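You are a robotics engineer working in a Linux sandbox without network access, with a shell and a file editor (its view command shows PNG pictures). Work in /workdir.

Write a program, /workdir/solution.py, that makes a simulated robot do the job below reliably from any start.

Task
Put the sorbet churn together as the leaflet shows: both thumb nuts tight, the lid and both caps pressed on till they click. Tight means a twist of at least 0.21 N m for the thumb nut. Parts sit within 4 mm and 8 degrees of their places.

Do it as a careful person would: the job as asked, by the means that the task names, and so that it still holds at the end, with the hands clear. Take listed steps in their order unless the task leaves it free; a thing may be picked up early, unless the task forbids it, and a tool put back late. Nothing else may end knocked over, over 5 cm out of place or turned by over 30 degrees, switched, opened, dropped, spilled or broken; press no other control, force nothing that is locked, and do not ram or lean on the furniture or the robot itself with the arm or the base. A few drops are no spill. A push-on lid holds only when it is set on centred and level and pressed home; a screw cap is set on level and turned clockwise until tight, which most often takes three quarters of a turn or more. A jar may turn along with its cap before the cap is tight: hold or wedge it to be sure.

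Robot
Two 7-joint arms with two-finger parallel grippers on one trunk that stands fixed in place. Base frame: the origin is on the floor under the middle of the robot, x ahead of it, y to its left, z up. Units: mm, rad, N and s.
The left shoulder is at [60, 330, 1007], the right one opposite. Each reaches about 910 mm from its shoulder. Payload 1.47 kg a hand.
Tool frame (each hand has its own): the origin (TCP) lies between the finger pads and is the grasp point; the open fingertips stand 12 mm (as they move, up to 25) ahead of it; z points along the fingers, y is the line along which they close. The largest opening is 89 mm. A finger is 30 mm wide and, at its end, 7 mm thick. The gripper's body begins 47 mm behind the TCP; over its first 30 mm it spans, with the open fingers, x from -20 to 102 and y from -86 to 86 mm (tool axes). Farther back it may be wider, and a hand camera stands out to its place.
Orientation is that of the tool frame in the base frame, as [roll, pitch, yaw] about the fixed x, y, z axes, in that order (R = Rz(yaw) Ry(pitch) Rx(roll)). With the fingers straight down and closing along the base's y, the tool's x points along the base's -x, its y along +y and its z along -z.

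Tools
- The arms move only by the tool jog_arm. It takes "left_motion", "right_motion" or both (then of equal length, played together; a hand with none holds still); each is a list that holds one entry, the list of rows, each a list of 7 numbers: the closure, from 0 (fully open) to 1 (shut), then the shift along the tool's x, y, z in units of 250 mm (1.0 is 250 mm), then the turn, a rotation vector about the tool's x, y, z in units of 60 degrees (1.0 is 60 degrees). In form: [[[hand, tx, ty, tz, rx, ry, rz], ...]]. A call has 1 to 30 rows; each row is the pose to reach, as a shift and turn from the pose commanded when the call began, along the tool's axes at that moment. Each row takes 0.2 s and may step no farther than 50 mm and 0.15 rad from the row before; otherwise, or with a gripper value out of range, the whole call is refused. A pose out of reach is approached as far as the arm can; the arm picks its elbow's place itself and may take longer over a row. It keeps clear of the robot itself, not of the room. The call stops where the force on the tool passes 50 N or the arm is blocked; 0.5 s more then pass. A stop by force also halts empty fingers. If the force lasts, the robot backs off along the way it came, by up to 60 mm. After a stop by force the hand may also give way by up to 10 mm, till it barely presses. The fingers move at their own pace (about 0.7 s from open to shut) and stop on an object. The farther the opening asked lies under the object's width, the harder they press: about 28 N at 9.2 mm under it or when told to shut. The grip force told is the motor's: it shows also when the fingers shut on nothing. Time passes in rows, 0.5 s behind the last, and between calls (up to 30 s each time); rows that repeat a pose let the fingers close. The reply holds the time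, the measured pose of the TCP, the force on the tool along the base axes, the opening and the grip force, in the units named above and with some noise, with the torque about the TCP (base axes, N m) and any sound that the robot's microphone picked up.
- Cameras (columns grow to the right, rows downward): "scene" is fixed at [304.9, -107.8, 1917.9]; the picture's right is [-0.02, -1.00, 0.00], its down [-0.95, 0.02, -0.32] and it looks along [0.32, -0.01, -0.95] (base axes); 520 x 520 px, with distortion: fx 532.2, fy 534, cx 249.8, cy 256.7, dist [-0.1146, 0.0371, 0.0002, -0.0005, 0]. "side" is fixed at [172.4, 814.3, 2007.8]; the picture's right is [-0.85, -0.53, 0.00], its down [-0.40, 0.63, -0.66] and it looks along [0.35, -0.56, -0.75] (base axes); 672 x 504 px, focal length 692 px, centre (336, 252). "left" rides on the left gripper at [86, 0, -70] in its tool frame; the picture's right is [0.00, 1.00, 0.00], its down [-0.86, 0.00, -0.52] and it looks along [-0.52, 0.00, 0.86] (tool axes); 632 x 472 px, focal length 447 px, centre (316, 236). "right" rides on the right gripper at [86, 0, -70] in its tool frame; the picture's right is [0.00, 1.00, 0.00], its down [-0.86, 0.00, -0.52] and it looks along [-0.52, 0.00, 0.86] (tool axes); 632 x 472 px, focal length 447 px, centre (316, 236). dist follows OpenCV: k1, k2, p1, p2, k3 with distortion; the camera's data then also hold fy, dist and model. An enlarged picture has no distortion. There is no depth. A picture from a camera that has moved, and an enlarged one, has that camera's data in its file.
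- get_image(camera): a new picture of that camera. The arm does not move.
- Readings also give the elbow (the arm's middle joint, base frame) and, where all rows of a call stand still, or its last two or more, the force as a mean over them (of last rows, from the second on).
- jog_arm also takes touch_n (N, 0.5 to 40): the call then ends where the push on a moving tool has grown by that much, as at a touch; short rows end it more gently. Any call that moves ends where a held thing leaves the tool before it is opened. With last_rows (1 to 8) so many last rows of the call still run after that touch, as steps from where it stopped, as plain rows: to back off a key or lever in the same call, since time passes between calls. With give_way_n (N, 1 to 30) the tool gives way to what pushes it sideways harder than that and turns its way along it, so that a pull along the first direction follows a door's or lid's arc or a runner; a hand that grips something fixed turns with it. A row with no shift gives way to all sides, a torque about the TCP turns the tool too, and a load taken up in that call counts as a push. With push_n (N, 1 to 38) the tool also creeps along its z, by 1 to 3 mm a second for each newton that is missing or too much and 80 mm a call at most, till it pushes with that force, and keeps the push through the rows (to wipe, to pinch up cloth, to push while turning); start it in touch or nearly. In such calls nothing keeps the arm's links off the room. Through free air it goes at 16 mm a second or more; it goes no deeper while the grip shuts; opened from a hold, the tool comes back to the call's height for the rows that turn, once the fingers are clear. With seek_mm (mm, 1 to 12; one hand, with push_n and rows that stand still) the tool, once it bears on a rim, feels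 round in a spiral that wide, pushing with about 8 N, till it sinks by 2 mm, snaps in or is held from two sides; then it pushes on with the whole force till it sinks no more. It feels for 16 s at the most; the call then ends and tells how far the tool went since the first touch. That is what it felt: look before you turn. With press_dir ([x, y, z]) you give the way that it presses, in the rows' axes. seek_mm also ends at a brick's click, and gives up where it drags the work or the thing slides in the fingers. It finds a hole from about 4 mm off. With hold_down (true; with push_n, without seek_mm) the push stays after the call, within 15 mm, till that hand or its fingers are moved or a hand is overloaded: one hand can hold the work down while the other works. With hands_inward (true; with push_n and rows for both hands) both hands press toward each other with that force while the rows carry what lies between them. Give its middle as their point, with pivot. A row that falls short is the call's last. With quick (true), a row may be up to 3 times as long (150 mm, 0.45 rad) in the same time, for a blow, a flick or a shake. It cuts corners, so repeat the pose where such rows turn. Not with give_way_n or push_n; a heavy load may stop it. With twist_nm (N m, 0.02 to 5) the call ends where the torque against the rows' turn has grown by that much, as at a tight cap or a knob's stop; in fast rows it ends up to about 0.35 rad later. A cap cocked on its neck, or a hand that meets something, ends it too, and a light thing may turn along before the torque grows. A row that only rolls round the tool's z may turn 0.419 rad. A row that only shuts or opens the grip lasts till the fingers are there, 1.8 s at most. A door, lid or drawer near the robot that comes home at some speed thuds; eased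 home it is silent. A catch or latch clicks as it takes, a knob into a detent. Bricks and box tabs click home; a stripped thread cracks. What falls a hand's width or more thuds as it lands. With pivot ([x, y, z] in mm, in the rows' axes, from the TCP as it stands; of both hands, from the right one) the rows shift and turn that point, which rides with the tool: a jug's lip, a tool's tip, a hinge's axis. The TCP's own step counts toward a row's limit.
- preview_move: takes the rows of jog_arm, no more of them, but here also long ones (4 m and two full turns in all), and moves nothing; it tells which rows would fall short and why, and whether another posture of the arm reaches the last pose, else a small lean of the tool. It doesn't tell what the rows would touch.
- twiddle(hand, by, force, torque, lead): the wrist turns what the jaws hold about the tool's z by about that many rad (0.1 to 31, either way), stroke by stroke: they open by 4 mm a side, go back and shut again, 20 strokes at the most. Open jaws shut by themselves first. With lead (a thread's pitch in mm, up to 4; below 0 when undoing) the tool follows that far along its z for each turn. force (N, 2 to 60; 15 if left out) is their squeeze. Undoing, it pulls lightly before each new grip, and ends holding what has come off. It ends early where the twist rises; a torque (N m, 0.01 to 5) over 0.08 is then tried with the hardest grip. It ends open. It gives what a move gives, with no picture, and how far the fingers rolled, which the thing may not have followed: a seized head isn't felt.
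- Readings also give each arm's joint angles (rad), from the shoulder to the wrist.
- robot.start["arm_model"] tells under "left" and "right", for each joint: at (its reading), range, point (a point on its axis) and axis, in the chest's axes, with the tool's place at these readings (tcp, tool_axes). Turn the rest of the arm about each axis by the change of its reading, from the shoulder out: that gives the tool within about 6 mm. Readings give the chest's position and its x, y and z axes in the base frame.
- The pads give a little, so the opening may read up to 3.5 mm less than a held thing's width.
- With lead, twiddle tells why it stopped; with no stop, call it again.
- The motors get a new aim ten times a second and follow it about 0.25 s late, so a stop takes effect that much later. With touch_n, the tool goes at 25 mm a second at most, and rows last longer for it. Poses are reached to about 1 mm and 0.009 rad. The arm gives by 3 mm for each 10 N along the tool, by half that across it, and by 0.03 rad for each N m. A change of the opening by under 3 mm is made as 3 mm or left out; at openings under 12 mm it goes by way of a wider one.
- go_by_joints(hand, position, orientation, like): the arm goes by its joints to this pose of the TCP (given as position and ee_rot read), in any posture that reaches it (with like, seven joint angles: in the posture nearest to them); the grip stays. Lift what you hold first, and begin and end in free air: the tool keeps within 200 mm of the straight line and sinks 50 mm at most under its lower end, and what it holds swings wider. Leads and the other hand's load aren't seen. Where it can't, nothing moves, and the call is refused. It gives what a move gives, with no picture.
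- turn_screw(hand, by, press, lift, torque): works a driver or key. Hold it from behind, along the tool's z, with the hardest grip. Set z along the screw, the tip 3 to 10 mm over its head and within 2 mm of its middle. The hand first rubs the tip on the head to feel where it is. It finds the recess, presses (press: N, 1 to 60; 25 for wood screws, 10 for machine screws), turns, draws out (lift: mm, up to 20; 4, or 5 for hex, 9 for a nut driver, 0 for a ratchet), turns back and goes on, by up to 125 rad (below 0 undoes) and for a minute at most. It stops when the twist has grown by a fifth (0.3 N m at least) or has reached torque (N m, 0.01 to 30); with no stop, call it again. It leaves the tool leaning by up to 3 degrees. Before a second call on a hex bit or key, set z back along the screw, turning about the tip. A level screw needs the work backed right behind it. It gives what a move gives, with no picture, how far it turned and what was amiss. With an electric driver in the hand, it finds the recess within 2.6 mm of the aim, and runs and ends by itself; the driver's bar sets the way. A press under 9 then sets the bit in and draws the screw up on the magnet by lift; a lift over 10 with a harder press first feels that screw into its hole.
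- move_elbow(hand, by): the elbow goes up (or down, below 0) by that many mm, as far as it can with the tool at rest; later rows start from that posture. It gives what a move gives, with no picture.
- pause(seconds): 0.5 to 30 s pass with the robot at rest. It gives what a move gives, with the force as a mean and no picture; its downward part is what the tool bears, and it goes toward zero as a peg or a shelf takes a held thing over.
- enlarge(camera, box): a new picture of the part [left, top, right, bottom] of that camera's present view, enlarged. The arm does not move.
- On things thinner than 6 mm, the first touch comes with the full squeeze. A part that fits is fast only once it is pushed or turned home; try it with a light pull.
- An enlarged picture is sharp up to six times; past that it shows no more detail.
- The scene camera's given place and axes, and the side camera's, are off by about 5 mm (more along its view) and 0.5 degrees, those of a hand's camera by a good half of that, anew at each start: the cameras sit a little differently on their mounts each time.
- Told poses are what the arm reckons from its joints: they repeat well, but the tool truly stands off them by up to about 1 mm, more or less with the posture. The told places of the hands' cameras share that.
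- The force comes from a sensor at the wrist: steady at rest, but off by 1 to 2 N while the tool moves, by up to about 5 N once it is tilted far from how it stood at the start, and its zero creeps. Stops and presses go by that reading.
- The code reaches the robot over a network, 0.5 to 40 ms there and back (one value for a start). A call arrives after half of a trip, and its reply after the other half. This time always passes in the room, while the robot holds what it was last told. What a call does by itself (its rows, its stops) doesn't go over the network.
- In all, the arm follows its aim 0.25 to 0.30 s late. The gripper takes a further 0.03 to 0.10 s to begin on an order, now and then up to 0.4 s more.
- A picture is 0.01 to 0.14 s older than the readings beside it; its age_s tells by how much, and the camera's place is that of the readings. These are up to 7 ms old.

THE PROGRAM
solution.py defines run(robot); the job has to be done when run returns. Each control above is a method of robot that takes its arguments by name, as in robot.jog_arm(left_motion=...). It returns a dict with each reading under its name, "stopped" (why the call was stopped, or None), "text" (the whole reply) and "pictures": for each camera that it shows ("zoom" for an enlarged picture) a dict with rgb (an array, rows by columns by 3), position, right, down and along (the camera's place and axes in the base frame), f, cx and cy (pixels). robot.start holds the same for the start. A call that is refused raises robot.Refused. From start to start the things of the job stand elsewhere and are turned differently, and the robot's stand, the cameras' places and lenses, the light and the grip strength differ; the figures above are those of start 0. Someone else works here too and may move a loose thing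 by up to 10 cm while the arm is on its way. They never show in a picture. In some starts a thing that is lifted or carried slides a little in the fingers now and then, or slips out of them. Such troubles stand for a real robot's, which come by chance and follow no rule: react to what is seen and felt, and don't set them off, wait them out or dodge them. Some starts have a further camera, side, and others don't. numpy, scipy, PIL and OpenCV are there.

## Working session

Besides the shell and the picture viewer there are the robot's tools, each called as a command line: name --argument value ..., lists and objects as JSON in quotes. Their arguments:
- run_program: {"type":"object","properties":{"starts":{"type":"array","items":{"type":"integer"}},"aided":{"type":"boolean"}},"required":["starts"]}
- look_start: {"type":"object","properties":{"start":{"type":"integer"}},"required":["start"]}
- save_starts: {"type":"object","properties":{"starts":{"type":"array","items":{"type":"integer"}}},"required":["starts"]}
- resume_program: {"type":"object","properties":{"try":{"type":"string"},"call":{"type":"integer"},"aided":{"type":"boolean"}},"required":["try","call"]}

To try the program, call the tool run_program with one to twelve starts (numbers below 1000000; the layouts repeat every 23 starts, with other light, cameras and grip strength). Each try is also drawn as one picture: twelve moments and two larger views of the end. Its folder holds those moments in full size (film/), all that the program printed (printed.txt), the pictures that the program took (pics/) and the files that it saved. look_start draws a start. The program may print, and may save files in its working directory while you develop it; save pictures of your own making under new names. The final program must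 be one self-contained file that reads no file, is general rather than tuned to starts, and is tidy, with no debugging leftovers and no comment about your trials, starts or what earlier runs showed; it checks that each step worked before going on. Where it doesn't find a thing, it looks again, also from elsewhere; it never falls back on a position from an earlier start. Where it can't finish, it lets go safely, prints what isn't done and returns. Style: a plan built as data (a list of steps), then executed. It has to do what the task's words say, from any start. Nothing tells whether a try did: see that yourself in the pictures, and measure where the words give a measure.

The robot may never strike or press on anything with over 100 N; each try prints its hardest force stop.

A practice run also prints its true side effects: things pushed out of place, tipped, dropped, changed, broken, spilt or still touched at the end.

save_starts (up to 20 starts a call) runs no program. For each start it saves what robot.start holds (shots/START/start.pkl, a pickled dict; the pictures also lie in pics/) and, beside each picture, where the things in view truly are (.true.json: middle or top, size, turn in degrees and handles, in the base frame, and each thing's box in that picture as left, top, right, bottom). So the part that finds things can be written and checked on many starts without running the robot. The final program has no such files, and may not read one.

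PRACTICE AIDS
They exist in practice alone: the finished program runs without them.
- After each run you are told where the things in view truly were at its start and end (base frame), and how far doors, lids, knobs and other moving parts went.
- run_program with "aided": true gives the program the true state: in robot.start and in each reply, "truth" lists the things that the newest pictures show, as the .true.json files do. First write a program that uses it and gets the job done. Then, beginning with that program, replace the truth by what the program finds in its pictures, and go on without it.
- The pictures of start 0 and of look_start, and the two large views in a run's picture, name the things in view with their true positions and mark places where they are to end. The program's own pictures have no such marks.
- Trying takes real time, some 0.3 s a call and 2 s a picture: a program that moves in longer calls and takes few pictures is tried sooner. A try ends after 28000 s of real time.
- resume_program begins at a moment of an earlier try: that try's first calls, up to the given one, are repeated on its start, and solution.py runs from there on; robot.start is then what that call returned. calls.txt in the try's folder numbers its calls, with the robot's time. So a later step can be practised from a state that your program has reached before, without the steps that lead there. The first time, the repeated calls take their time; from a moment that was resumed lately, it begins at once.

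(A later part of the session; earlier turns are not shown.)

run_program --starts '[20,21,22,200,201,202,203,207,208,209,210,211]' --aided false

```text
start 20: the program ran to its end; ended at 1592 s after 746 calls; force stops 0; side effects: none; picture: runs/029_start20/film.png
truly, at the start (base frame, mm): churn tub middle [638.0, -108.0, 818.0], turned -164.0 degrees; steel canister middle [736.0, -492.0, 794.0], turned -84.0 degrees; freezer pack middle [604.0, -345.0, 790.0], turned 6.0 degrees; freezer pack middle [610.0, -395.0, 790.0], turned 6.0 degrees; freezer pack middle [615.0, -445.0, 790.0], turned 6.0 degrees; freezer pack middle [620.0, -495.0, 790.0], turned 6.0 degrees; churn paddle middle [723.0, -368.0, 821.0], turned -84.0 degrees; cross bar middle [770.0, 160.0, 750.0], turned -90.0 degrees; crank middle [845.0, 123.0, 768.0], turned 63.0 degrees; wooden grip middle [840.0, 192.0, 758.0], turned -119.0 degrees; canister lid middle [668.0, 274.0, 755.0], turned 146.0 degrees; thumb nut middle [657.0, 158.0, 751.0], turned 177.0 degrees; thumb nut middle [586.0, 108.0, 751.0], turned 178.0 degrees; red hub cap middle [710.0, 52.0, 751.0], turned -90.0 degrees; green grip cap middle [648.0, 65.0, 751.0], turned -90.0 degrees
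truly, at the end (base frame, mm): churn tub middle [594.0, -124.0, 818.0], turned -91.0 degrees; steel canister middle [595.0, -124.0, 804.0], turned -10.0 degrees; freezer pack middle [633.0, -163.0, 800.0], turned 44.0 degrees; freezer pack middle [555.0, -162.0, 800.0], turned 134.0 degrees; freezer pack middle [634.0, -85.0, 800.0], turned 134.0 degrees; freezer pack middle [556.0, -84.0, 800.0], turned -136.0 degrees; churn paddle middle [595.0, -124.0, 835.0], turned -91.0 degrees; cross bar middle [594.0, -124.0, 878.0], turned -91.0 degrees; crank middle [596.0, -99.0, 913.0], turned 88.0 degrees; wooden grip middle [597.0, -71.0, 912.0], turned -136.0 degrees; canister lid middle [595.0, -124.0, 859.0], turned 100.0 degrees; thumb nut middle [596.0, -36.0, 891.0], turned 122.0 degrees; thumb nut middle [593.0, -212.0, 891.0], turned 164.0 degrees; red hub cap middle [595.0, -124.0, 910.0], turned -47.0 degrees; green grip cap middle [597.0, -71.0, 939.0], turned -92.0 degrees
The churn is put together.

start 21: the program ran to its end; ended at 1697 s after 787 calls; force stops 0; side effects: none; picture: runs/029_start21/film.png
truly, at the start (base frame, mm): churn tub middle [705.0, -113.0, 818.0], turned 179.0 degrees; steel canister middle [747.0, -468.0, 794.0], turned -93.0 degrees; freezer pack middle [642.0, -301.0, 790.0], turned -3.0 degrees; freezer pack middle [639.0, -351.0, 790.0], turned -3.0 degrees; freezer pack middle [636.0, -401.0, 790.0], turned -3.0 degrees; freezer pack middle [633.0, -451.0, 790.0], turned -3.0 degrees; churn paddle middle [754.0, -343.0, 821.0], turned -93.0 degrees; cross bar middle [776.0, 173.0, 750.0], turned -88.0 degrees; crank middle [603.0, 152.0, 772.0], turned -88.0 degrees; wooden grip middle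 [857.0, 201.0, 758.0], turned -21.0 degrees; canister lid middle [683.0, 270.0, 755.0], turned -88.0 degrees; thumb nut middle [687.0, 124.0, 751.0], turned 137.0 degrees; thumb nut middle [607.0, 274.0, 751.0], turned -161.0 degrees; red hub cap middle [720.0, 63.0, 751.0], turned -88.0 degrees; green grip cap middle [658.0, 74.0, 751.0], turned -88.0 degrees; baking tray middle [701.0, -405.0, 753.0], turned -93.0 degrees
truly, at the end (base frame, mm): churn tub middle [650.0, -108.0, 818.0], turned 114.0 degrees; steel canister middle [651.0, -109.0, 804.0], turned -114.0 degrees; freezer pack middle [669.0, -57.0, 800.0], turned -20.0 degrees; freezer pack middle [701.0, -127.0, 800.0], turned -111.0 degrees; freezer pack middle [630.0, -160.0, 800.0], turned 161.0 degrees; freezer pack middle [599.0, -90.0, 800.0], turned 69.0 degrees; churn paddle middle [650.0, -108.0, 835.0], turned -65.0 degrees; cross bar middle [650.0, -108.0, 878.0], turned -65.0 degrees; crank middle [661.0, -131.0, 913.0], turned -65.0 degrees; wooden grip middle [673.0, -156.0, 912.0], turned -42.0 degrees; canister lid middle [651.0, -109.0, 859.0], turned -60.0 degrees; thumb nut middle [613.0, -28.0, 891.0], turned 57.0 degrees; thumb nut middle [686.0, -189.0, 891.0], turned -116.0 degrees; red hub cap middle [650.0, -108.0, 910.0], turned -34.0 degrees; green grip cap middle [673.0, -157.0, 939.0], turned -150.0 degrees
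draw the tub within reach: the fingers met something beside the tub
The churn is put together.

start 22: the program ran to its end; ended at 1551 s after 742 calls; force stops 0; side effects: none; picture: runs/029_start22/film.png
truly, at the start (base frame, mm): churn tub middle [721.0, -72.0, 818.0], turned 111.0 degrees; steel canister middle [706.0, -437.0, 794.0], turned -97.0 degrees; freezer pack middle [611.0, -264.0, 790.0], turned -7.0 degrees; freezer pack middle [605.0, -314.0, 790.0], turned -7.0 degrees; freezer pack middle [599.0, -364.0, 790.0], turned -7.0 degrees; freezer pack middle [593.0, -413.0, 790.0], turned -7.0 degrees; churn paddle middle [721.0, -313.0, 821.0], turned -97.0 degrees; cross bar middle [770.0, 210.0, 750.0], turned -90.0 degrees; crank middle [645.0, 188.0, 772.0], turned 66.0 degrees; wooden grip middle [582.0, 270.0, 762.0], turned 66.0 degrees; canister lid middle [680.0, 310.0, 755.0], turned -90.0 degrees; thumb nut middle [839.0, 246.0, 747.0], turned 177.0 degrees; thumb nut middle [840.0, 333.0, 747.0], turned 12.0 degrees; red hub cap middle [710.0, 102.0, 751.0], turned -90.0 degrees; green grip cap middle [648.0, 115.0, 751.0], turned -90.0 degrees; baking tray middle [688.0, 220.0, 746.0], turned -90.0 degrees
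truly, at the end (base frame, mm): churn tub middle [648.0, -78.0, 818.0], turned 108.0 degrees; steel canister middle [649.0, -78.0, 804.0], turned -4.0 degrees; freezer pack middle [599.0, -53.0, 800.0], turned -117.0 degrees; freezer pack middle [673.0, -28.0, 800.0], turned -27.0 degrees; freezer pack middle [623.0, -126.0, 800.0], turned -27.0 degrees; freezer pack middle [697.0, -103.0, 800.0], turned 63.0 degrees; churn paddle middle [649.0, -78.0, 835.0], turned -72.0 degrees; cross bar middle [649.0, -77.0, 878.0], turned -72.0 degrees; crank middle [641.0, -54.0, 913.0], turned 108.0 degrees; wooden grip middle [633.0, -28.0, 912.0], turned -20.0 degrees; canister lid middle [649.0, -78.0, 859.0], turned -88.0 degrees; thumb nut middle [675.0, -161.0, 891.0], turned 93.0 degrees; thumb nut middle [621.0, 6.0, 891.0], turned -39.0 degrees; red hub cap middle [649.0, -78.0, 910.0], turned -27.0 degrees; green grip cap middle [633.0, -27.0, 939.0], turned -86.0 degrees; baking tray middle [663.0, -371.0, 753.0], turned -97.0 degrees
The churn is put together.

start 200: the program ran to its end; ended at 1623 s after 757 calls; force stops 0; side effects: none; picture: runs/029_start200/film.png
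truly, at the start (base frame, mm): churn tub middle [699.0, -80.0, 818.0], turned 89.0 degrees; steel canister middle [751.0, -423.0, 794.0], turned -80.0 degrees; freezer pack middle [611.0, -284.0, 790.0], turned 10.0 degrees; freezer pack middle [620.0, -334.0, 790.0], turned 10.0 degrees; freezer pack middle [628.0, -383.0, 790.0], turned 10.0 degrees; freezer pack middle [636.0, -432.0, 790.0], turned 10.0 degrees; churn paddle middle [730.0, -300.0, 821.0], turned -80.0 degrees; cross bar middle [773.0, 203.0, 750.0], turned -88.0 degrees; crank middle [600.0, 181.0, 772.0], turned -88.0 degrees; wooden grip middle [640.0, 221.0, 762.0], turned 129.0 degrees; canister lid middle [679.0, 299.0, 755.0], turned -88.0 degrees; thumb nut middle [690.0, 153.0, 751.0], turned 46.0 degrees; thumb nut middle [598.0, 302.0, 751.0], turned 76.0 degrees; red hub cap middle [718.0, 92.0, 751.0], turned -88.0 degrees; green grip cap middle [655.0, 103.0, 751.0], turned -88.0 degrees; baking tray middle [692.0, -372.0, 753.0], turned -80.0 degrees
truly, at the end (base frame, mm): churn tub middle [632.0, -84.0, 818.0], turned 87.0 degrees; steel canister middle [632.0, -84.0, 804.0], turned -8.0 degrees; freezer pack middle [669.0, -124.0, 800.0], turned 41.0 degrees; freezer pack middle [591.0, -120.0, 800.0], turned 132.0 degrees; freezer pack middle [673.0, -48.0, 800.0], turned 132.0 degrees; freezer pack middle [595.0, -43.0, 800.0], turned -138.0 degrees; churn paddle middle [633.0, -84.0, 835.0], turned -93.0 degrees; cross bar middle [632.0, -84.0, 878.0], turned -93.0 degrees; crank middle [632.0, -109.0, 913.0], turned -92.0 degrees; wooden grip middle [631.0, -136.0, 912.0], turned 171.0 degrees; canister lid middle [632.0, -84.0, 859.0], turned -166.0 degrees; thumb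 nut middle [636.0, 4.0, 891.0], turned 3.0 degrees; thumb nut middle [627.0, -172.0, 891.0], turned 110.0 degrees; red hub cap middle [633.0, -84.0, 910.0], turned -46.0 degrees; green grip cap middle [630.0, -137.0, 939.0], turned -90.0 degrees
The churn is put together.

start 201: the program ran to its end; ended at 1667 s after 795 calls; force stops 0; side effects: none; picture: runs/029_start201/film.png
truly, at the start (base frame, mm): churn tub middle [730.0, -9.0, 818.0], turned -87.0 degrees; steel canister middle [725.0, -386.0, 794.0], turned -95.0 degrees; freezer pack middle [623.0, -217.0, 790.0], turned -5.0 degrees; freezer pack middle [619.0, -266.0, 790.0], turned -5.0 degrees; freezer pack middle [615.0, -316.0, 790.0], turned -5.0 degrees; freezer pack middle [611.0, -366.0, 790.0], turned -5.0 degrees; churn paddle middle [735.0, -261.0, 821.0], turned -95.0 degrees; cross bar middle [770.0, 260.0, 750.0], turned -90.0 degrees; crank middle [642.0, 239.0, 772.0], turned 84.0 degrees; wooden grip middle [706.0, 284.0, 762.0], turned -164.0 degrees; canister lid middle [624.0, 373.0, 755.0], turned 123.0 degrees; thumb nut middle [856.0, 322.0, 747.0], turned 141.0 degrees; thumb nut middle [710.0, 210.0, 751.0], turned -90.0 degrees; red hub cap middle [710.0, 152.0, 751.0], turned -90.0 degrees; green grip cap middle [648.0, 165.0, 751.0], turned -90.0 degrees
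truly, at the end (base frame, mm): churn tub middle [659.0, -27.0, 818.0], turned -92.0 degrees; steel canister middle [659.0, -27.0, 804.0], turned -37.0 degrees; freezer pack middle [622.0, 13.0, 800.0], turned -137.0 degrees; freezer pack middle [699.0, 10.0, 800.0], turned -47.0 degrees; freezer pack middle [619.0, -64.0, 800.0], turned -48.0 degrees; freezer pack middle [696.0, -66.0, 800.0], turned 43.0 degrees; churn paddle middle [659.0, -28.0, 835.0], turned -90.0 degrees; cross bar middle [659.0, -27.0, 878.0], turned -92.0 degrees; crank middle [659.0, -3.0, 913.0], turned 90.0 degrees; wooden grip middle [659.0, 24.0, 912.0], turned 129.0 degrees; canister lid middle [659.0, -27.0, 859.0], turned 36.0 degrees; thumb nut middle [656.0, -114.0, 891.0], turned 61.0 degrees; thumb nut middle [662.0, 61.0, 891.0], turned -101.0 degrees; red hub cap middle [659.0, -28.0, 910.0], turned -46.0 degrees; green grip cap middle [660.0, 25.0, 939.0], turned -105.0 degrees
freezer pack 4 into its slot: the freezer pack slipped out of the jaws
The churn is put together.

start 202: the program ran to its end; ended at 1588 s after 737 calls; force stops 0; side effects: none; picture: runs/029_start202/film.png
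truly, at the start (base frame, mm): churn tub middle [697.0, 32.0, 818.0], turned 170.0 degrees; steel canister middle [783.0, -326.0, 794.0], turned -74.0 degrees; freezer pack middle [629.0, -203.0, 790.0], turned 16.0 degrees; freezer pack middle [643.0, -251.0, 790.0], turned 16.0 degrees; freezer pack middle [656.0, -299.0, 790.0], turned 16.0 degrees; freezer pack middle [670.0, -348.0, 790.0], turned 16.0 degrees; churn paddle middle [750.0, -206.0, 821.0], turned -74.0 degrees; cross bar middle [770.0, 310.0, 750.0], turned -90.0 degrees; crank middle [609.0, 306.0, 772.0], turned 174.0 degrees; wooden grip middle [659.0, 254.0, 762.0], turned -130.0 degrees; canister lid middle [616.0, 410.0, 755.0], turned 34.0 degrees; thumb nut middle [849.0, 277.0, 747.0], turned -71.0 degrees; thumb nut middle [710.0, 260.0, 751.0], turned -90.0 degrees; red hub cap middle [710.0, 202.0, 751.0], turned -90.0 degrees; green grip cap middle [648.0, 215.0, 751.0], turned -90.0 degrees; baking tray middle [688.0, 320.0, 746.0], turned -90.0 degrees
truly, at the end (base frame, mm): churn tub middle [640.0, 12.0, 818.0], turned 102.0 degrees; steel canister middle [641.0, 11.0, 804.0], turned -3.0 degrees; freezer pack middle [670.0, 58.0, 800.0], turned 147.0 degrees; freezer pack middle [687.0, -18.0, 800.0], turned 57.0 degrees; freezer pack middle [611.0, -34.0, 800.0], turned 147.0 degrees; freezer pack middle [594.0, 42.0, 800.0], turned 57.0 degrees; churn paddle middle [641.0, 12.0, 835.0], turned -77.0 degrees; cross bar middle [640.0, 12.0, 878.0], turned -78.0 degrees; crank middle [636.0, 36.0, 913.0], turned 102.0 degrees; wooden grip middle [630.0, 63.0, 912.0], turned 153.0 degrees; canister lid middle [641.0, 11.0, 859.0], turned -74.0 degrees; thumb nut middle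 [659.0, -74.0, 891.0], turned -87.0 degrees; thumb nut middle [622.0, 98.0, 891.0], turned -178.0 degrees; red hub cap middle [641.0, 12.0, 910.0], turned 162.0 degrees; green grip cap middle [630.0, 64.0, 939.0], turned -167.0 degrees
The churn is put together.

start 203: the program ran to its end; ended at 1636 s after 773 calls; force stops 0; side effects: none; picture: runs/029_start203/film.png
truly, at the start (base frame, mm): churn tub middle [665.0, -33.0, 818.0], turned -14.0 degrees; steel canister middle [749.0, -360.0, 794.0], turned -89.0 degrees; freezer pack middle [630.0, -203.0, 790.0], turned 1.0 degrees; freezer pack middle [631.0, -253.0, 790.0], turned 1.0 degrees; freezer pack middle [633.0, -303.0, 790.0], turned 1.0 degrees; freezer pack middle [634.0, -353.0, 790.0], turned 1.0 degrees; churn paddle middle [746.0, -235.0, 821.0], turned -89.0 degrees; cross bar middle [784.0, 262.0, 750.0], turned -91.0 degrees; crank middle [609.0, 219.0, 772.0], turned -89.0 degrees; wooden grip middle [609.0, 370.0, 762.0], turned 110.0 degrees; canister lid middle [696.0, 364.0, 755.0], turned -91.0 degrees; thumb nut middle [658.0, 259.0, 751.0], turned -41.0 degrees; thumb nut middle [732.0, 272.0, 751.0], turned -155.0 degrees; red hub cap middle [721.0, 156.0, 751.0], turned -91.0 degrees; green grip cap middle [659.0, 170.0, 751.0], turned -91.0 degrees
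truly, at the end (base frame, mm): churn tub middle [647.0, -10.0, 818.0], turned -79.0 degrees; steel canister middle [648.0, -10.0, 804.0], turned -17.0 degrees; freezer pack middle [602.0, 20.0, 800.0], turned -124.0 degrees; freezer pack middle [678.0, 36.0, 800.0], turned -34.0 degrees; freezer pack middle [693.0, -41.0, 800.0], turned -124.0 degrees; freezer pack middle [616.0, -54.0, 800.0], turned 146.0 degrees; churn paddle middle [648.0, -10.0, 835.0], turned -79.0 degrees; cross bar middle [648.0, -10.0, 878.0], turned -79.0 degrees; crank middle [653.0, -34.0, 913.0], turned -79.0 degrees; wooden grip middle [659.0, -62.0, 912.0], turned 136.0 degrees; canister lid middle [648.0, -10.0, 859.0], turned -170.0 degrees; thumb nut middle [664.0, -96.0, 891.0], turned -147.0 degrees; thumb nut middle [631.0, 77.0, 891.0], turned 170.0 degrees; red hub cap middle [648.0, -10.0, 910.0], turned -35.0 degrees; green grip cap middle [659.0, -62.0, 939.0], turned -50.0 degrees
The churn is put together.

start 207: the program ran to its end; ended at 2060 s after 934 calls; force stops 0; side effects: none; picture: runs/029_start207/film.png
truly, at the start (base frame, mm): churn tub middle [627.0, -128.0, 818.0], turned -148.0 degrees; steel canister middle [749.0, -482.0, 794.0], turned -94.0 degrees; freezer pack middle [645.0, -314.0, 790.0], turned -4.0 degrees; freezer pack middle [642.0, -364.0, 790.0], turned -4.0 degrees; freezer pack middle [639.0, -414.0, 790.0], turned -4.0 degrees; freezer pack middle [635.0, -464.0, 790.0], turned -4.0 degrees; churn paddle middle [758.0, -357.0, 821.0], turned -94.0 degrees; cross bar middle [770.0, 160.0, 750.0], turned -90.0 degrees; crank middle [598.0, 121.0, 772.0], turned -115.0 degrees; wooden grip middle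 [678.0, 125.0, 762.0], turned 126.0 degrees; canister lid middle [657.0, 259.0, 755.0], turned 63.0 degrees; thumb nut middle [710.0, 170.0, 751.0], turned -90.0 degrees; thumb nut middle [852.0, 209.0, 747.0], turned -135.0 degrees; red hub cap middle [710.0, 52.0, 751.0], turned -90.0 degrees; green grip cap middle [648.0, 65.0, 751.0], turned -90.0 degrees
truly, at the end (base frame, mm): churn tub middle [609.0, -117.0, 818.0], turned -90.0 degrees; steel canister middle [610.0, -117.0, 804.0], turned -19.0 degrees; freezer pack middle [570.0, -155.0, 800.0], turned -46.0 degrees; freezer pack middle [648.0, -78.0, 800.0], turned -45.0 degrees; freezer pack middle [648.0, -156.0, 800.0], turned -135.0 degrees; freezer pack middle [570.0, -77.0, 800.0], turned -137.0 degrees; churn paddle middle [610.0, -116.0, 835.0], turned -89.0 degrees; cross bar middle [609.0, -117.0, 878.0], turned -90.0 degrees; crank middle [610.0, -141.0, 913.0], turned -89.0 degrees; wooden grip middle [610.0, -168.0, 912.0], turned 142.0 degrees; canister lid middle [610.0, -117.0, 859.0], turned -21.0 degrees; thumb nut middle [609.0, -29.0, 891.0], turned -163.0 degrees; thumb nut middle [608.0, -205.0, 891.0], turned 177.0 degrees; red hub cap middle [610.0, -116.0, 910.0], turned -45.0 degrees; green grip cap middle [610.0, -170.0, 939.0], turned -90.0 degrees
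freezer pack 4 into its slot: the freezer pack can't be brought to its place
freezer pack 4 into its slot: the hand touched something on its way
crank onto the paddle: the crank slipped out of the jaws
The churn is put together.

start 208: the program ran to its end; ended at 1731 s after 805 calls; force stops 0; side effects: churn pack2 on the floor; picture: runs/029_start208/film.png
truly, at the start (base frame, mm): churn tub middle [758.0, 32.0, 818.0], turned 82.0 degrees; steel canister middle [724.0, -325.0, 794.0], turned -88.0 degrees; freezer pack middle [604.0, -169.0, 790.0], turned 2.0 degrees; freezer pack middle [606.0, -219.0, 790.0], turned 2.0 degrees; freezer pack middle [607.0, -269.0, 790.0], turned 2.0 degrees; freezer pack middle [609.0, -319.0, 790.0], turned 2.0 degrees; churn paddle middle [720.0, -200.0, 821.0], turned -88.0 degrees; cross bar middle [770.0, 310.0, 750.0], turned -90.0 degrees; crank middle [596.0, 296.0, 772.0], turned -90.0 degrees; wooden grip middle [643.0, 252.0, 762.0], turned -110.0 degrees; canister lid middle [660.0, 393.0, 755.0], turned 88.0 degrees; thumb nut middle [824.0, 253.0, 747.0], turned -38.0 degrees; thumb nut middle [699.0, 284.0, 751.0], turned -47.0 degrees; red hub cap middle [710.0, 202.0, 751.0], turned -90.0 degrees; green grip cap middle [648.0, 215.0, 751.0], turned -90.0 degrees; baking tray middle [672.0, -267.0, 753.0], turned -88.0 degrees
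truly, at the end (base frame, mm): churn tub middle [636.0, 22.0, 818.0], turned 89.0 degrees; steel canister middle [635.0, 22.0, 804.0], turned -29.0 degrees; freezer pack middle [598.0, 61.0, 800.0], turned -136.0 degrees; freezer pack middle [676.0, 59.0, 800.0], turned 133.0 degrees; freezer pack middle [307.0, -183.0, 22.0], turned -46.0 degrees; freezer pack middle [597.0, -17.0, 800.0], turned 134.0 degrees; churn paddle middle [720.0, -200.0, 821.0], turned -88.0 degrees; cross bar middle [770.0, 310.0, 750.0], turned -90.0 degrees; crank middle [596.0, 296.0, 772.0], turned -90.0 degrees; wooden grip middle [643.0, 252.0, 762.0], turned -110.0 degrees; canister lid middle [660.0, 393.0, 755.0], turned 88.0 degrees; thumb nut middle [824.0, 253.0, 747.0], turned -38.0 degrees; thumb nut middle [699.0, 284.0, 751.0], turned -47.0 degrees; red hub cap middle [710.0, 202.0, 751.0], turned -90.0 degrees; green grip cap middle [648.0, 215.0, 751.0], turned -90.0 degrees
freezer pack 3 into its slot: the freezer pack slipped out of the jaws
freezer pack 4 into its slot: no freezer pack is to be seen
freezer pack 4 into its slot: the freezer pack can't be gripped where it stands
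freezer pack 4 into its slot: no freezer pack is to be seen
freezer pack 4 into its slot: no freezer pack is to be seen
freezer pack 4 into its slot: no freezer pack is to be seen
Not done: freezer pack 4 into its slot; paddle into the canister; lid pressed on; cross bar over the posts; left thumb nut onto its stud; right thumb nut onto its stud; right thumb nut tight; left thumb nut tight; crank onto the paddle; red cap pressed onto the hub; wooden grip onto the pin; green cap pressed onto the pin; crank along the bar

start 209: the program ran to its end; ended at 1562 s after 738 calls; force stops 0; side effects: none; picture: runs/029_start209/film.png
truly, at the start (base frame, mm): churn tub middle [648.0, -65.0, 818.0], turned -179.0 degrees; steel canister middle [730.0, -415.0, 794.0], turned -89.0 degrees; freezer pack middle [613.0, -257.0, 790.0], turned 1.0 degrees; freezer pack middle [613.0, -307.0, 790.0], turned 1.0 degrees; freezer pack middle [614.0, -357.0, 790.0], turned 1.0 degrees; freezer pack middle [615.0, -406.0, 790.0], turned 1.0 degrees; churn paddle middle [728.0, -290.0, 821.0], turned -89.0 degrees; cross bar middle [770.0, 210.0, 750.0], turned -90.0 degrees; crank middle [600.0, 250.0, 772.0], turned -94.0 degrees; wooden grip middle [671.0, 238.0, 762.0], turned 102.0 degrees; canister lid middle [680.0, 310.0, 755.0], turned -90.0 degrees; thumb nut middle [585.0, 343.0, 751.0], turned -147.0 degrees; thumb nut middle [854.0, 263.0, 747.0], turned -23.0 degrees; red hub cap middle [710.0, 102.0, 751.0], turned -90.0 degrees; green grip cap middle [648.0, 115.0, 751.0], turned -90.0 degrees; baking tray middle [679.0, -356.0, 753.0], turned -89.0 degrees
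truly, at the end (base frame, mm): churn tub middle [642.0, -64.0, 818.0], turned 111.0 degrees; steel canister middle [642.0, -64.0, 804.0], turned -8.0 degrees; freezer pack middle [592.0, -43.0, 800.0], turned -114.0 degrees; freezer pack middle [692.0, -86.0, 800.0], turned -114.0 degrees; freezer pack middle [620.0, -114.0, 800.0], turned 156.0 degrees; freezer pack middle [665.0, -14.0, 800.0], turned 156.0 degrees; churn paddle middle [642.0, -64.0, 835.0], turned -69.0 degrees; cross bar middle [642.0, -64.0, 878.0], turned -69.0 degrees; crank middle [651.0, -88.0, 913.0], turned -69.0 degrees; wooden grip middle [660.0, -113.0, 912.0], turned 31.0 degrees; canister lid middle [642.0, -64.0, 859.0], turned -84.0 degrees; thumb nut middle [674.0, -146.0, 891.0], turned 74.0 degrees; thumb nut middle [610.0, 18.0, 891.0], turned -135.0 degrees; red hub cap middle [642.0, -64.0, 910.0], turned -38.0 degrees; green grip cap middle [661.0, -114.0, 939.0], turned -114.0 degrees
The churn is put together.

start 210: the program ran to its end; ended at 1011 s after 447 calls; force stops 0; side effects: none; picture: runs/029_start210/film.png
truly, at the start (base frame, mm): churn tub middle [669.0, 61.0, 818.0], turned -178.0 degrees; steel canister middle [720.0, -347.0, 794.0], turned -84.0 degrees; freezer pack middle [590.0, -200.0, 790.0], turned 6.0 degrees; freezer pack middle [595.0, -249.0, 790.0], turned 6.0 degrees; freezer pack middle [600.0, -299.0, 790.0], turned 6.0 degrees; freezer pack middle [605.0, -349.0, 790.0], turned 6.0 degrees; churn paddle middle [708.0, -223.0, 821.0], turned -84.0 degrees; cross bar middle [770.0, 310.0, 750.0], turned -90.0 degrees; crank middle [593.0, 426.0, 772.0], turned 99.0 degrees; wooden grip middle [677.0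, 266.0, 762.0], turned 28.0 degrees; canister lid middle [680.0, 410.0, 755.0], turned -90.0 degrees; thumb nut middle [852.0, 292.0, 747.0], turned 82.0 degrees; thumb nut middle [611.0, 279.0, 751.0], turned 70.0 degrees; red hub cap middle [710.0, 202.0, 751.0], turned -90.0 degrees; green grip cap middle [648.0, 215.0, 751.0], turned -90.0 degrees
truly, at the end (base frame, mm): churn tub middle [640.0, 20.0, 818.0], turned 104.0 degrees; steel canister middle [640.0, 20.0, 804.0], turned -10.0 degrees; freezer pack middle [593.0, 47.0, 800.0], turned -121.0 degrees; freezer pack middle [612.0, -28.0, 800.0], turned -30.0 degrees; freezer pack middle [633.0, -90.0, 747.0], turned -120.0 degrees; freezer pack middle [668.0, 67.0, 800.0], turned 149.0 degrees; churn paddle middle [708.0, -223.0, 821.0], turned -84.0 degrees; cross bar middle [770.0, 310.0, 750.0], turned -90.0 degrees; crank middle [593.0, 426.0, 772.0], turned 99.0 degrees; wooden grip middle [677.0, 266.0, 762.0], turned 28.0 degrees; canister lid middle [680.0, 410.0, 755.0], turned -90.0 degrees; thumb nut middle [852.0, 292.0, 747.0], turned 82.0 degrees; thumb nut middle [611.0, 279.0, 751.0], turned 70.0 degrees; red hub cap middle [710.0, 202.0, 751.0], turned -90.0 degrees; green grip cap middle [648.0, 215.0, 751.0], turned -90.0 degrees
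freezer pack 4 into its slot: the freezer pack slipped out of the jaws
freezer pack 4 into its slot: the freezer pack slipped out of the jaws
freezer pack 4 into its slot: the freezer pack can't be gripped where it stands
freezer pack 4 into its slot: the freezer pack can't be gripped where it stands
freezer pack 4 into its slot: the freezer pack can't be gripped where it stands
Not done: freezer pack 4 into its slot; paddle into the canister; lid pressed on; cross bar over the posts; left thumb nut onto its stud; right thumb nut onto its stud; right thumb nut tight; left thumb nut tight; crank onto the paddle; red cap pressed onto the hub; wooden grip onto the pin; green cap pressed onto the pin; crank along the bar

start 211: the program ran to its end; ended at 1560 s after 738 calls; force stops 0; side effects: none; picture: runs/029_start211/film.png
truly, at the start (base frame, mm): churn tub middle [758.0, 13.0, 818.0], turned 177.0 degrees; steel canister middle [714.0, -353.0, 794.0], turned -97.0 degrees; freezer pack middle [620.0, -179.0, 790.0], turned -7.0 degrees; freezer pack middle [614.0, -229.0, 790.0], turned -7.0 degrees; freezer pack middle [608.0, -278.0, 790.0], turned -7.0 degrees; freezer pack middle [601.0, -328.0, 790.0], turned -7.0 degrees; churn paddle middle [730.0, -229.0, 821.0], turned -97.0 degrees; cross bar middle [770.0, 303.0, 750.0], turned -86.0 degrees; crank middle [597.0, 276.0, 772.0], turned -86.0 degrees; wooden grip middle [645.0, 270.0, 762.0], turned -173.0 degrees; canister lid middle [641.0, 405.0, 755.0], turned 133.0 degrees; thumb nut middle [858.0, 260.0, 747.0], turned 80.0 degrees; thumb nut middle [706.0, 243.0, 751.0], turned -72.0 degrees; red hub cap middle [717.0, 191.0, 751.0], turned -86.0 degrees;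 green grip cap middle [654.0, 199.0, 751.0], turned -86.0 degrees; baking tray middle [687.0, 307.0, 746.0], turned -86.0 degrees
truly, at the end (base frame, mm): churn tub middle [638.0, 11.0, 818.0], turned 103.0 degrees; steel canister middle [638.0, 10.0, 804.0], turned -25.0 degrees; freezer pack middle [592.0, 39.0, 800.0], turned -122.0 degrees; freezer pack middle [667.0, 58.0, 800.0], turned -32.0 degrees; freezer pack middle [609.0, -35.0, 800.0], turned -33.0 degrees; freezer pack middle [684.0, -18.0, 800.0], turned -123.0 degrees; churn paddle middle [637.0, 11.0, 835.0], turned -77.0 degrees; cross bar middle [638.0, 11.0, 878.0], turned -77.0 degrees; crank middle [643.0, -14.0, 913.0], turned -77.0 degrees; wooden grip middle [650.0, -41.0, 912.0], turned 111.0 degrees; canister lid middle [638.0, 10.0, 859.0], turned 37.0 degrees; thumb nut middle [657.0, -75.0, 891.0], turned 24.0 degrees; thumb nut middle [618.0, 97.0, 891.0], turned -67.0 degrees; red hub cap middle [637.0, 11.0, 910.0], turned 167.0 degrees; green grip cap middle [650.0, -41.0, 939.0], turned -163.0 degrees
The churn is put together.
```

```bash
cd /workdir; awk '/PACK 3 INTO/{f=1} f' runs/029_start208/log.txt | grep -v "refit tub\|seek" | cut -c1-220 | head -24; echo -----210; awk '/PACK 4 INTO/{f=1} f' runs/029_start210/log.txt | grep -v "refit tub\|seek" | cut -c1-220 | head -44
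```

```text
  413 #199 FREEZER PACK 3 INTO ITS SLOT (real 1240s cpu 186)
  413 #199    plan 0.2s right [ 606.8 -268.5  850.2] h91 t12 open58 at[0. 0.] margin170 berth10.0 score0.72 
  426 #206    plan 0.2s right [ 606.6 -269.3  850.2] h92 t12 open58 at[0. 0.] margin169 berth10.0 score0.94 
  433 #210    plan 0.3s right [ 607.  -269.7  850.2] h92 t12 open58 at[0. 0.] margin169 berth10.0 score0.97 
  441 #217    in grip0 0.90 by [ 0. -0.  0.  0. -0.  0.] 
  441 #217    grabbed w 43.9 f [ 0.2  0.1 -0.1] [ 0.2  0.4 -0.1  1.9  0.3  0.9 -1.8]
  451 #221       < jog_arm stopped in row 12 (right hand): the held thing left the tool; the commanded pose is now the measured one
  451 #221    TROUBLE the freezer pack slipped out of the jaws
  453 #222       < pause heard: thud
  551 #260       LOST ['freezer pack']
  551 #260     54s tub:0.84 lid:0.98 s bar:0.88  pack:1.00  pack:0.00r  pack:1.00  pack:1.00 ister:0.77 addle:0.79 crank:0.82 b nut:0.99 b nut:0.92 b cap:0.60  grip:0.99 p cap:0.91 aflet:0.67r tray:1.00 tray:1.00
  551 #260    plan 0.2s right [ 608.4 -318.6  850.2] h-88 t12 open58 at[0. 0.] margin167 berth10.0 score1.00 
  562 #264    plan 0.2s right [ 608.5 -319.1  850.2] h-88 t12 open58 at[0. 0.] margin167 berth10.0 score0.87 
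  569 #268    plan 0.1s right [ 608.3 -318.1  850.2] h-88 t12 open58 at[0. 0.] margin167 berth10.0 score0.89 
  577 #275    in grip0 0.79 by [-0.2  0.1  0.   0.1 -0.1 -0.2] 
  577 #275    grabbed w 43.9 f [ 0.1  0.5 -0.3] [-0.1  0.4  0.2  1.9 -0.3  0.9  1.8]
  592 #281    in grip 0.90 by [-0.7  0.2  0.1  0.1  1.1 -0.1] 
  597 #285    sink True off [-0.7  0.4  0.1] f [ 0.1  0.1 -0.4]
  606 #287       touch [595.4 -17.4 860.3] [ 0.2  0.3 -0.6]
  606 #287    sink True off [ 0.7 -0.4  0.5] f [ 0.1 -0.1  0. ]
  606 #287    insert True off [ 0.7 -0.4  0.5] [595.4 -17.4 860.3] h45 t13 w 43.9
  610 #291       refit freezer pack 1.00 by [ 0.1  0.3  0.1 -0.1  0.   0.1] 
  610 #291 FREEZER PACK 4 INTO ITS SLOT (real 1573s cpu 253)
  620 #300     6s tub:0.94 lid:0.98 s bar:0.88  pack:1.00  pack:0.00r  pack:1.00  pack:1.00 ister:0.77 addle:0.76 crank:0.82 b nut:0.99 b nut:0.92 b cap:0.60  grip:0.99 p cap:0.91 aflet:0.67r tray:1.00 tray:1.00
-----210
  524 #244 FREEZER PACK 4 INTO ITS SLOT (real 1408s cpu 228)
  524 #244    plan 0.3s right [ 599.3 -296.7  848.3] h-83 t30 open58 at[0. 0.] margin174 berth10.0 score0.61 
  537 #251    plan 0.3s right [ 599.8 -295.2  848.3] h-84 t30 open58 at[0. 0.] margin171 berth10.0 score0.76 
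  544 #255    plan 0.2s right [ 599.8 -294.9  848.3] h-84 t30 open58 at[0. 0.] margin171 berth10.0 score0.76 
  552 #262    in grip0 0.75 by [-0.3  0.2 -0.   0.1 -0.1 -0.2] 
  552 #262    grabbed w 43.9 f [0.1 0.7 0. ] [-0.1  0.5  0.5  1.8 -0.8  1.1  2.2]
  555 #264       < jog_arm stopped in row 5 (right hand): the held thing left the tool; the commanded pose is now the measured one
  555 #264    TROUBLE the freezer pack slipped out of the jaws
  648 #303       EXAMINE 1s freezer pack1 1.00 True [0.63, 0.07, 0.44] [ 520.6 -344.8  740. ] False 
  648 #303     92s tub:0.78 lid:0.90 s bar:0.70  pack:0.78  pack:1.00  pack:0.95  pack:0.85 ister:0.72 addle:0.76 crank:0.80 b nut:0.72 b nut:0.81 b cap:0.65  grip:0.76 p cap:0.75 aflet:0.69r tray:1.00 tray:0.95
  648 #303    plan 0.6s right [ 517.7 -312.4  784.6] h-85 t48 open28 at[-20.   0.] margin236 berth10.0 score1.00 
  667 #308    plan 0.2s right [ 517.7 -311.7  784.6] h-85 t48 open28 at[-20.   0.] margin235 berth10.0 score0.50 
  673 #312    plan 0.2s right [ 519.  -312.   784.6] h-85 t48 open28 at[-20.   0.] margin233 berth9.8 score0.85 
  681 #319    in grip0 0.92 by [ 0.2 -0.1  0.   0.  -0.  -0.2] 
  681 #319    grabbed w 13.9 f [0.  0.8 0.1] [-1.9 -0.8  2.2  2.2 -0.2  0.8  2.1]
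  686 #322       < move_elbow right hand out of reach, approached as far as the arm can: row 1
  698 #326    in grip 0.67 by [-0.4  0.  -0.4 -0.  -0.8 -0.1] 
  703 #327       touch [ 570.1 -100.2  817.3] [-0.2 -0.5  1.2]
  706 #329    set down [ 570.5 -100.1  900.5] h-45 t-42 [-2.5 -0.8  2.5  1.3  1.   1.8  0.7]
  708 #331       < move_elbow right hand out of reach, approached as far as the arm can: row 1
  715 #335    plan 0.3s left [554.3 -84.2 846.2] h46 t12 open58 at[0. 0.] margin76 berth10.0 score1.00 
  730 #342    plan 0.3s left [554.8 -86.  846.2] h45 t12 open58 at[0. 0.] margin75 berth10.0 score0.69 
  737 #346    plan 0.2s left [555.1 -86.2 846.2] h45 t12 open58 at[0. 0.] margin75 berth10.0 score0.94 
  747 #353    in grip0 0.67 by [ 0.  0. -0.  0.  0.  0.] 
  747 #353    grabbed w 43.9 f [-0.2 -1.   0.6] [ 0.4  0.8  0.5  1.4 -0.6  1.2  1.9]
  748 #354       < jog_arm stopped in row 3 (left hand): the held thing left the tool; the commanded pose is now the measured one
  748 #354    TROUBLE the freezer pack slipped out of the jaws
  848 #392       EXAMINE 1s freezer pack0 0.98 True [0.91, 0.81, 1.0] [634.  -88.9 739.4] True 
  848 #392     103s tub:0.74 lid:0.95 s bar:0.71  pack:0.78  pack:0.98  pack:0.95  pack:0.85 ister:0.72 addle:0.74 crank:0.79 b nut:1.00 b nut:0.79 b cap:0.95  grip:0.85 p cap:0.82 aflet:0.69r tray:1.00 tray:1.00
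  848 #392    plan 1.7s None
  848 #392    plan 1.8s None
  848 #392    TROUBLE the freezer pack can't be gripped where it stands
  903 #417     110s tub:0.69 lid:0.95 s bar:0.75  pack:0.78  pack:0.90  pack:0.95  pack:0.85 ister:0.72 addle:0.79 crank:0.81 b nut:0.95 b nut:0.83 b cap:0.67  grip:0.85 p cap:0.81 aflet:0.69r tray:1.00 tray:0.89
  903 #417    plan 1.0s None
  903 #417    plan 1.6s None
  903 #417    TROUBLE the freezer pack can't be gripped where it stands
  973 #442     72s tub:0.79 lid:0.94 s bar:0.81  pack:0.78  pack:0.87  pack:0.95  pack:0.85 ister:0.72 addle:0.94 crank:0.81 b nut:1.00 b nut:0.91 b cap:0.69  grip:0.88 p cap:0.77 aflet:0.69r tray:1.00 tray:1.00
  973 #442    plan 1.0s None
  973 #442    plan 1.4s None
  973 #442    TROUBLE the freezer pack can't be gripped where it stands
 1011 #447 HANDS CLEAR (real 2419s cpu 656)
 1011 #447 END (real 2419s cpu 656)
```

```bash
cd /workdir; echo -----207; awk '/PACK 4 INTO/{f=1} /PADDLE INTO/{f=0} f' runs/029_start207/log.txt | grep -v "refit tub\|seek" | cut -c1-220 | head -44;  awk '/CRANK ONTO/{f=1} /RED CAP/{f=0} f' runs/029_start207/log.txt | grep -v "refit tub\|seek" | cut -c1-220 | head -24; echo ----201;  awk '/PACK 4 INTO/{f=1} /PADDLE INTO/{f=0} f' runs/029_start201/log.txt | grep -v "refit tub\|seek" | cut -c1-220 | head -14
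```

```text
-----207
  472 #230 FREEZER PACK 4 INTO ITS SLOT (real 1209s cpu 168)
  472 #230    plan 0.4s right [ 639.6 -409.9  848.3] h-94 t30 open58 at[0. 0.] margin132 berth10.0 score0.62 
  484 #236    plan 0.3s right [ 638.9 -410.1  848.3] h-94 t30 open58 at[0. 0.] margin133 berth10.0 score0.75 
  490 #240    plan 0.3s right [ 638.7 -409.8  848.3] h-94 t30 open58 at[0. 0.] margin133 berth10.0 score0.92 
  499 #247    in grip0 0.97 by [ 0.  0.  0. -0.  0.  0.] 
  499 #247    grabbed w 44.0 f [ 0.6 -0.3  0.2] [ 0.3  0.6 -0.3  1.7 -0.4  1.   1.9]
  509 #253    in grip 1.00 by [-23.7   0.3  -0.9   0.   15.   -0.8] 
  509 #253    TROUBLE the freezer pack can't be brought to its place
  546 #260    in grip 0.77 by [ 2.6  0.  -0.1 -0.  -1.8 -0.5] 
  551 #261       touch [ 730.6 -218.7  842.7] [-0.7 -0.4  0.7]
  553 #263    set down [ 730.1 -218.6  889. ] h91 t45 [-0.2  0.9  0.3  1.1  0.6  1.2 -1.9]
  574 #275       LOST ['freezer pack']
  620 #295       EXAMINE 1s freezer pack0 1.00 True [1.0, 0.99, 0.9] [ 731.1 -228.2  746.3] True 
  620 #295     24s tub:0.95 lid:1.00 s bar:0.97  pack:1.00  pack:0.85  pack:0.88  pack:1.00 ister:0.84 addle:0.78 crank:0.89 b nut:0.95 b nut:0.96 b cap:0.91  grip:1.00 p cap:0.83 aflet:0.71r tray:1.00 tray:0.91
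  620 #295    plan 2.4s right [ 729.1 -255.7  786. ] h90 t23 open58 at[-28.   0.] margin67 berth9.7 score1.00 
  639 #300    plan 2.3s right [ 728.8 -255.7  785.8] h91 t23 open58 at[-28.   0.] margin67 berth10.0 score0.99 
  648 #304    plan 1.9s right [ 728.8 -255.8  785.9] h91 t23 open58 at[-28.   0.] margin67 berth10.0 score0.91 
  658 #311    in grip0 0.82 by [-0.  -0.1 -0.   0.   0.1 -0.5] 
  658 #311    grabbed w 43.5 f [-0.2 -0.2  0.2] [-0.3  0.9  0.4  1.3  0.1  0.9 -1.7]
  673 #315       touch [ 730.1 -482.   857.5] [ 1.5 -0.6 -1.3]
  673 #315    TROUBLE the hand touched something on its way
  696 #322    in grip 0.81 by [-0.1 -0.  -0.3 -0.   0.8 -0.1] 
  700 #323       touch [ 755.8 -216.7  776.3] [ 0.2 -0.2  0.5]
  702 #325    set down [ 755.1 -216.5  815.7] h91 t30 [-0.2  1.1  0.5  1.   0.1  1.1 -1.6]
  735 #343     9s tub:0.90 lid:0.99 s bar:0.95  pack:0.93  pack:0.85  pack:0.88  pack:1.00 ister:0.84 addle:0.90 crank:0.88 b nut:1.00 b nut:0.95 b cap:1.00  grip:1.00 p cap:1.00 aflet:0.71r tray:0.96 tray:1.00
  735 #343    plan 1.3s right [ 757.1 -216.   769.8] h90 t30 open58 at[-28.   0.] margin27 berth7.5 score0.93 
  763 #350    plan 0.8s right [ 756.1 -216.   769.8] h90 t30 open58 at[-28.   0.] margin27 berth8.0 score0.98 
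  770 #354    plan 0.7s right [ 756.1 -216.   769.8] h90 t30 open58 at[-28.   0.] margin28 berth8.3 score0.94 
  779 #361    in grip0 0.80 by [-0.2  0.3  0.  -0.  -0.   0.6] 
  779 #361    grabbed w 44.0 f [-0.3 -0.3 -0.1] [ 0.   1.1 -0.1  1.   0.6  1.1 -1.9]
  800 #368    in grip 0.92 by [-0.8 -0.2 -0.2 -0.3 -1.1  0.2] 
  800 #368       LOST ['thumb nut']
  806 #369       touch [ 705.9 -207.7  818.1] [-0.5 -0.4  0.1]
  810 #371    set down [ 704.9 -207.7  932.2] h-91 t-60 [ 0.   0.8 -0.2  1.3  1.2  1.5  1.1]
  818 #376    plan 0.4s right [ 705.9 -188.7  844.3] h90 t30 open58 at[0. 0.] margin77 berth8.4 score1.00 
  829 #380    plan 0.2s right [ 705.7 -189.2  844.3] h90 t30 open58 at[0. 0.] margin77 berth8.4 score0.96 
  836 #384    plan 0.3s right [ 705.7 -188.9  844.3] h90 t30 open58 at[0. 0.] margin77 berth8.5 score0.93 
  844 #391    in grip0 1.00 by [-0.1 -0.   0.  -0.  -0.2 -0.1] 
  844 #391    grabbed w 44.0 f [-0.2 -0.3  0. ] [ 0.2  0.8 -0.2  1.4  0.7  1.1 -1.9]
  858 #397    in grip 0.79 by [ 0.2 -0.2 -0.  -0.1 -0.4  0. ] 
  864 #401    sink True off [ 0.5 -0.2  0.1] f [ 0.2 -0.2  0. ]
  873 #403       touch [ 646.2 -154.1  858.6] [0.  0.4 0.1]
  873 #403    sink True off [ 0.1  0.1 -0.9] f [-0.1  0.   0.7]
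  873 #403    insert True off [ 0.1  0.1 -0.9] [ 646.2 -154.1  858.6] h-45 t30 w 44.0
 1680 #738 CRANK ONTO THE PADDLE (real 2856s cpu 321)
 1680 #738    plan 1.3s left [608.5 145.3 781.7] h-115 t24 open40 at[0. 0.] margin126 berth8.8 score0.90 
 1694 #745    plan 0.5s left [609.  144.7 781.7] h-115 t24 open40 at[0. 0.] margin125 berth9.1 score0.84 
 1701 #749    plan 0.3s left [609.2 144.9 781.7] h-115 t24 open40 at[0. 0.] margin125 berth9.3 score0.84 
 1710 #756    in grip0 0.73 by [ 0.1  0.2 -0.   0.1 -0.   0.1] 
 1710 #756    grabbed w 25.9 f [-0.3  0.3  1. ] [-0.4  0.8  0.7  1.7 -0.2  0.9 -1.7]
 1712 #757       < jog_arm stopped in row 3 (left hand): the held thing left the tool; the commanded pose is now the measured one
 1712 #757    TROUBLE the crank slipped out of the jaws
 1775 #782     24s tub:0.77 lid:0.95 s bar:0.87  pack:0.90  pack:0.85  pack:0.88  pack:1.00 ister:0.99 addle:0.81 crank:0.93 b nut:0.92 b nut:0.89 b cap:1.00  grip:0.97 p cap:1.00 aflet:0.56r tray:1.00 tray:1.00
 1775 #782    plan 0.8s right [611.5 143.9 777.5] h65 t18 open40 at[0. 0.] margin64 berth7.1 score0.93 
 1798 #789    plan 0.4s right [611.7 143.7 777.5] h65 t18 open40 at[0. 0.] margin64 berth6.9 score0.83 
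 1805 #793    plan 0.4s right [611.6 143.9 777.5] h65 t18 open40 at[0. 0.] margin63 berth6.9 score0.75 
 1814 #800    in grip0 0.77 by [-0.4 -0.2 -0.   0.  -0.1 -0.1] 
 1814 #800    grabbed w 25.9 f [0.  0.3 0.3] [ 0.5  1.   0.3  1.3 -0.2  0.6 -0.4]
 1825 #806    in grip 0.83 by [ 0.8 -0.1 -0.4 -0.1 -4.2  0.8] 
 1825 #806       refit paddle 0.53 by [-0.1 -0.   0.   0.  -0.1  0.5] 
 1825 #806       peg [ 0.1 -0.6  0. ]
 1833 #810    sink True off [-0.2  0.3  0.5] f [-0.2  0.   0.1]
 1834 #811    sink True off [ 0.2 -0.6 -0.7] f [-0.1  0.1  0.2]
 1836 #812       touch [ 609.9 -114.9  934.8] [-0.5  0.3  0.7]
 1837 #814    in grip 0.82 by [-0. -0.  0.  0. -0. -0.] 
 1840 #815       press 8 {} [ 609.8 -114.9  928.7] [-0.4  0.1  0. ]
 1842 #816       touch [ 609.7 -115.2  919.1] [-0.4  0.   0.6]
 1842 #816    sink True off [ 0.1 -0.5 -1.9] f [-0.5 -0.1  1. ]
----201
  459 #229 FREEZER PACK 4 INTO ITS SLOT (real 1257s cpu 183)
  459 #229    plan 0.3s right [ 610.9 -362.9  848.3] h-94 t30 open58 at[0. 0.] margin153 berth10.0 score0.97 
  470 #235    plan 0.2s right [ 611.  -362.4  848.3] h-94 t30 open58 at[0. 0.] margin153 berth10.0 score0.72 
  477 #239    plan 0.3s right [ 611.  -362.2  848.3] h-94 t30 open58 at[0. 0.] margin153 berth10.0 score0.80 
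  485 #246    in grip0 0.77 by [ 0.3 -0.2 -0.  -0.  -0.  -0.5] 
  485 #246    grabbed w 44.1 f [0.5 0.5 0.1] [-0.1  0.5  0.2  1.8 -0.7  1.1  2.2]
  487 #247       < jog_arm stopped in row 3 (right hand): the held thing left the tool; the commanded pose is now the measured one
  487 #247    TROUBLE the freezer pack slipped out of the jaws
  570 #278     45s tub:0.92 lid:0.90 s bar:0.98  pack:0.98  pack:1.00  pack:0.93  pack:1.00 ister:0.76 addle:0.85 crank:0.87 b nut:0.81 b nut:0.95 b cap:0.65  grip:0.99 p cap:0.84 aflet:0.61r tray:0.99 tray:1.00
  570 #278    plan 0.3s right [ 611.8 -361.7  848.2] h-95 t30 open58 at[0. 0.] margin150 berth10.0 score1.00 
  579 #282    plan 0.2s right [ 611.8 -361.7  848.3] h-96 t30 open58 at[0. 0.] margin149 berth10.0 score0.77 
  586 #286    plan 0.2s right [ 611.8 -361.8  848.3] h-96 t30 open58 at[0. 0.] margin147 berth10.0 score0.82 
  594 #293    in grip0 0.77 by [ 0.  -0.1 -0.  -0.  -0.  -0.2] 
  594 #293    grabbed w 44.1 f [ 0.5  0.5 -0.1] [-0.   0.5  0.2  1.7 -0.7  1.1  2.2]
```

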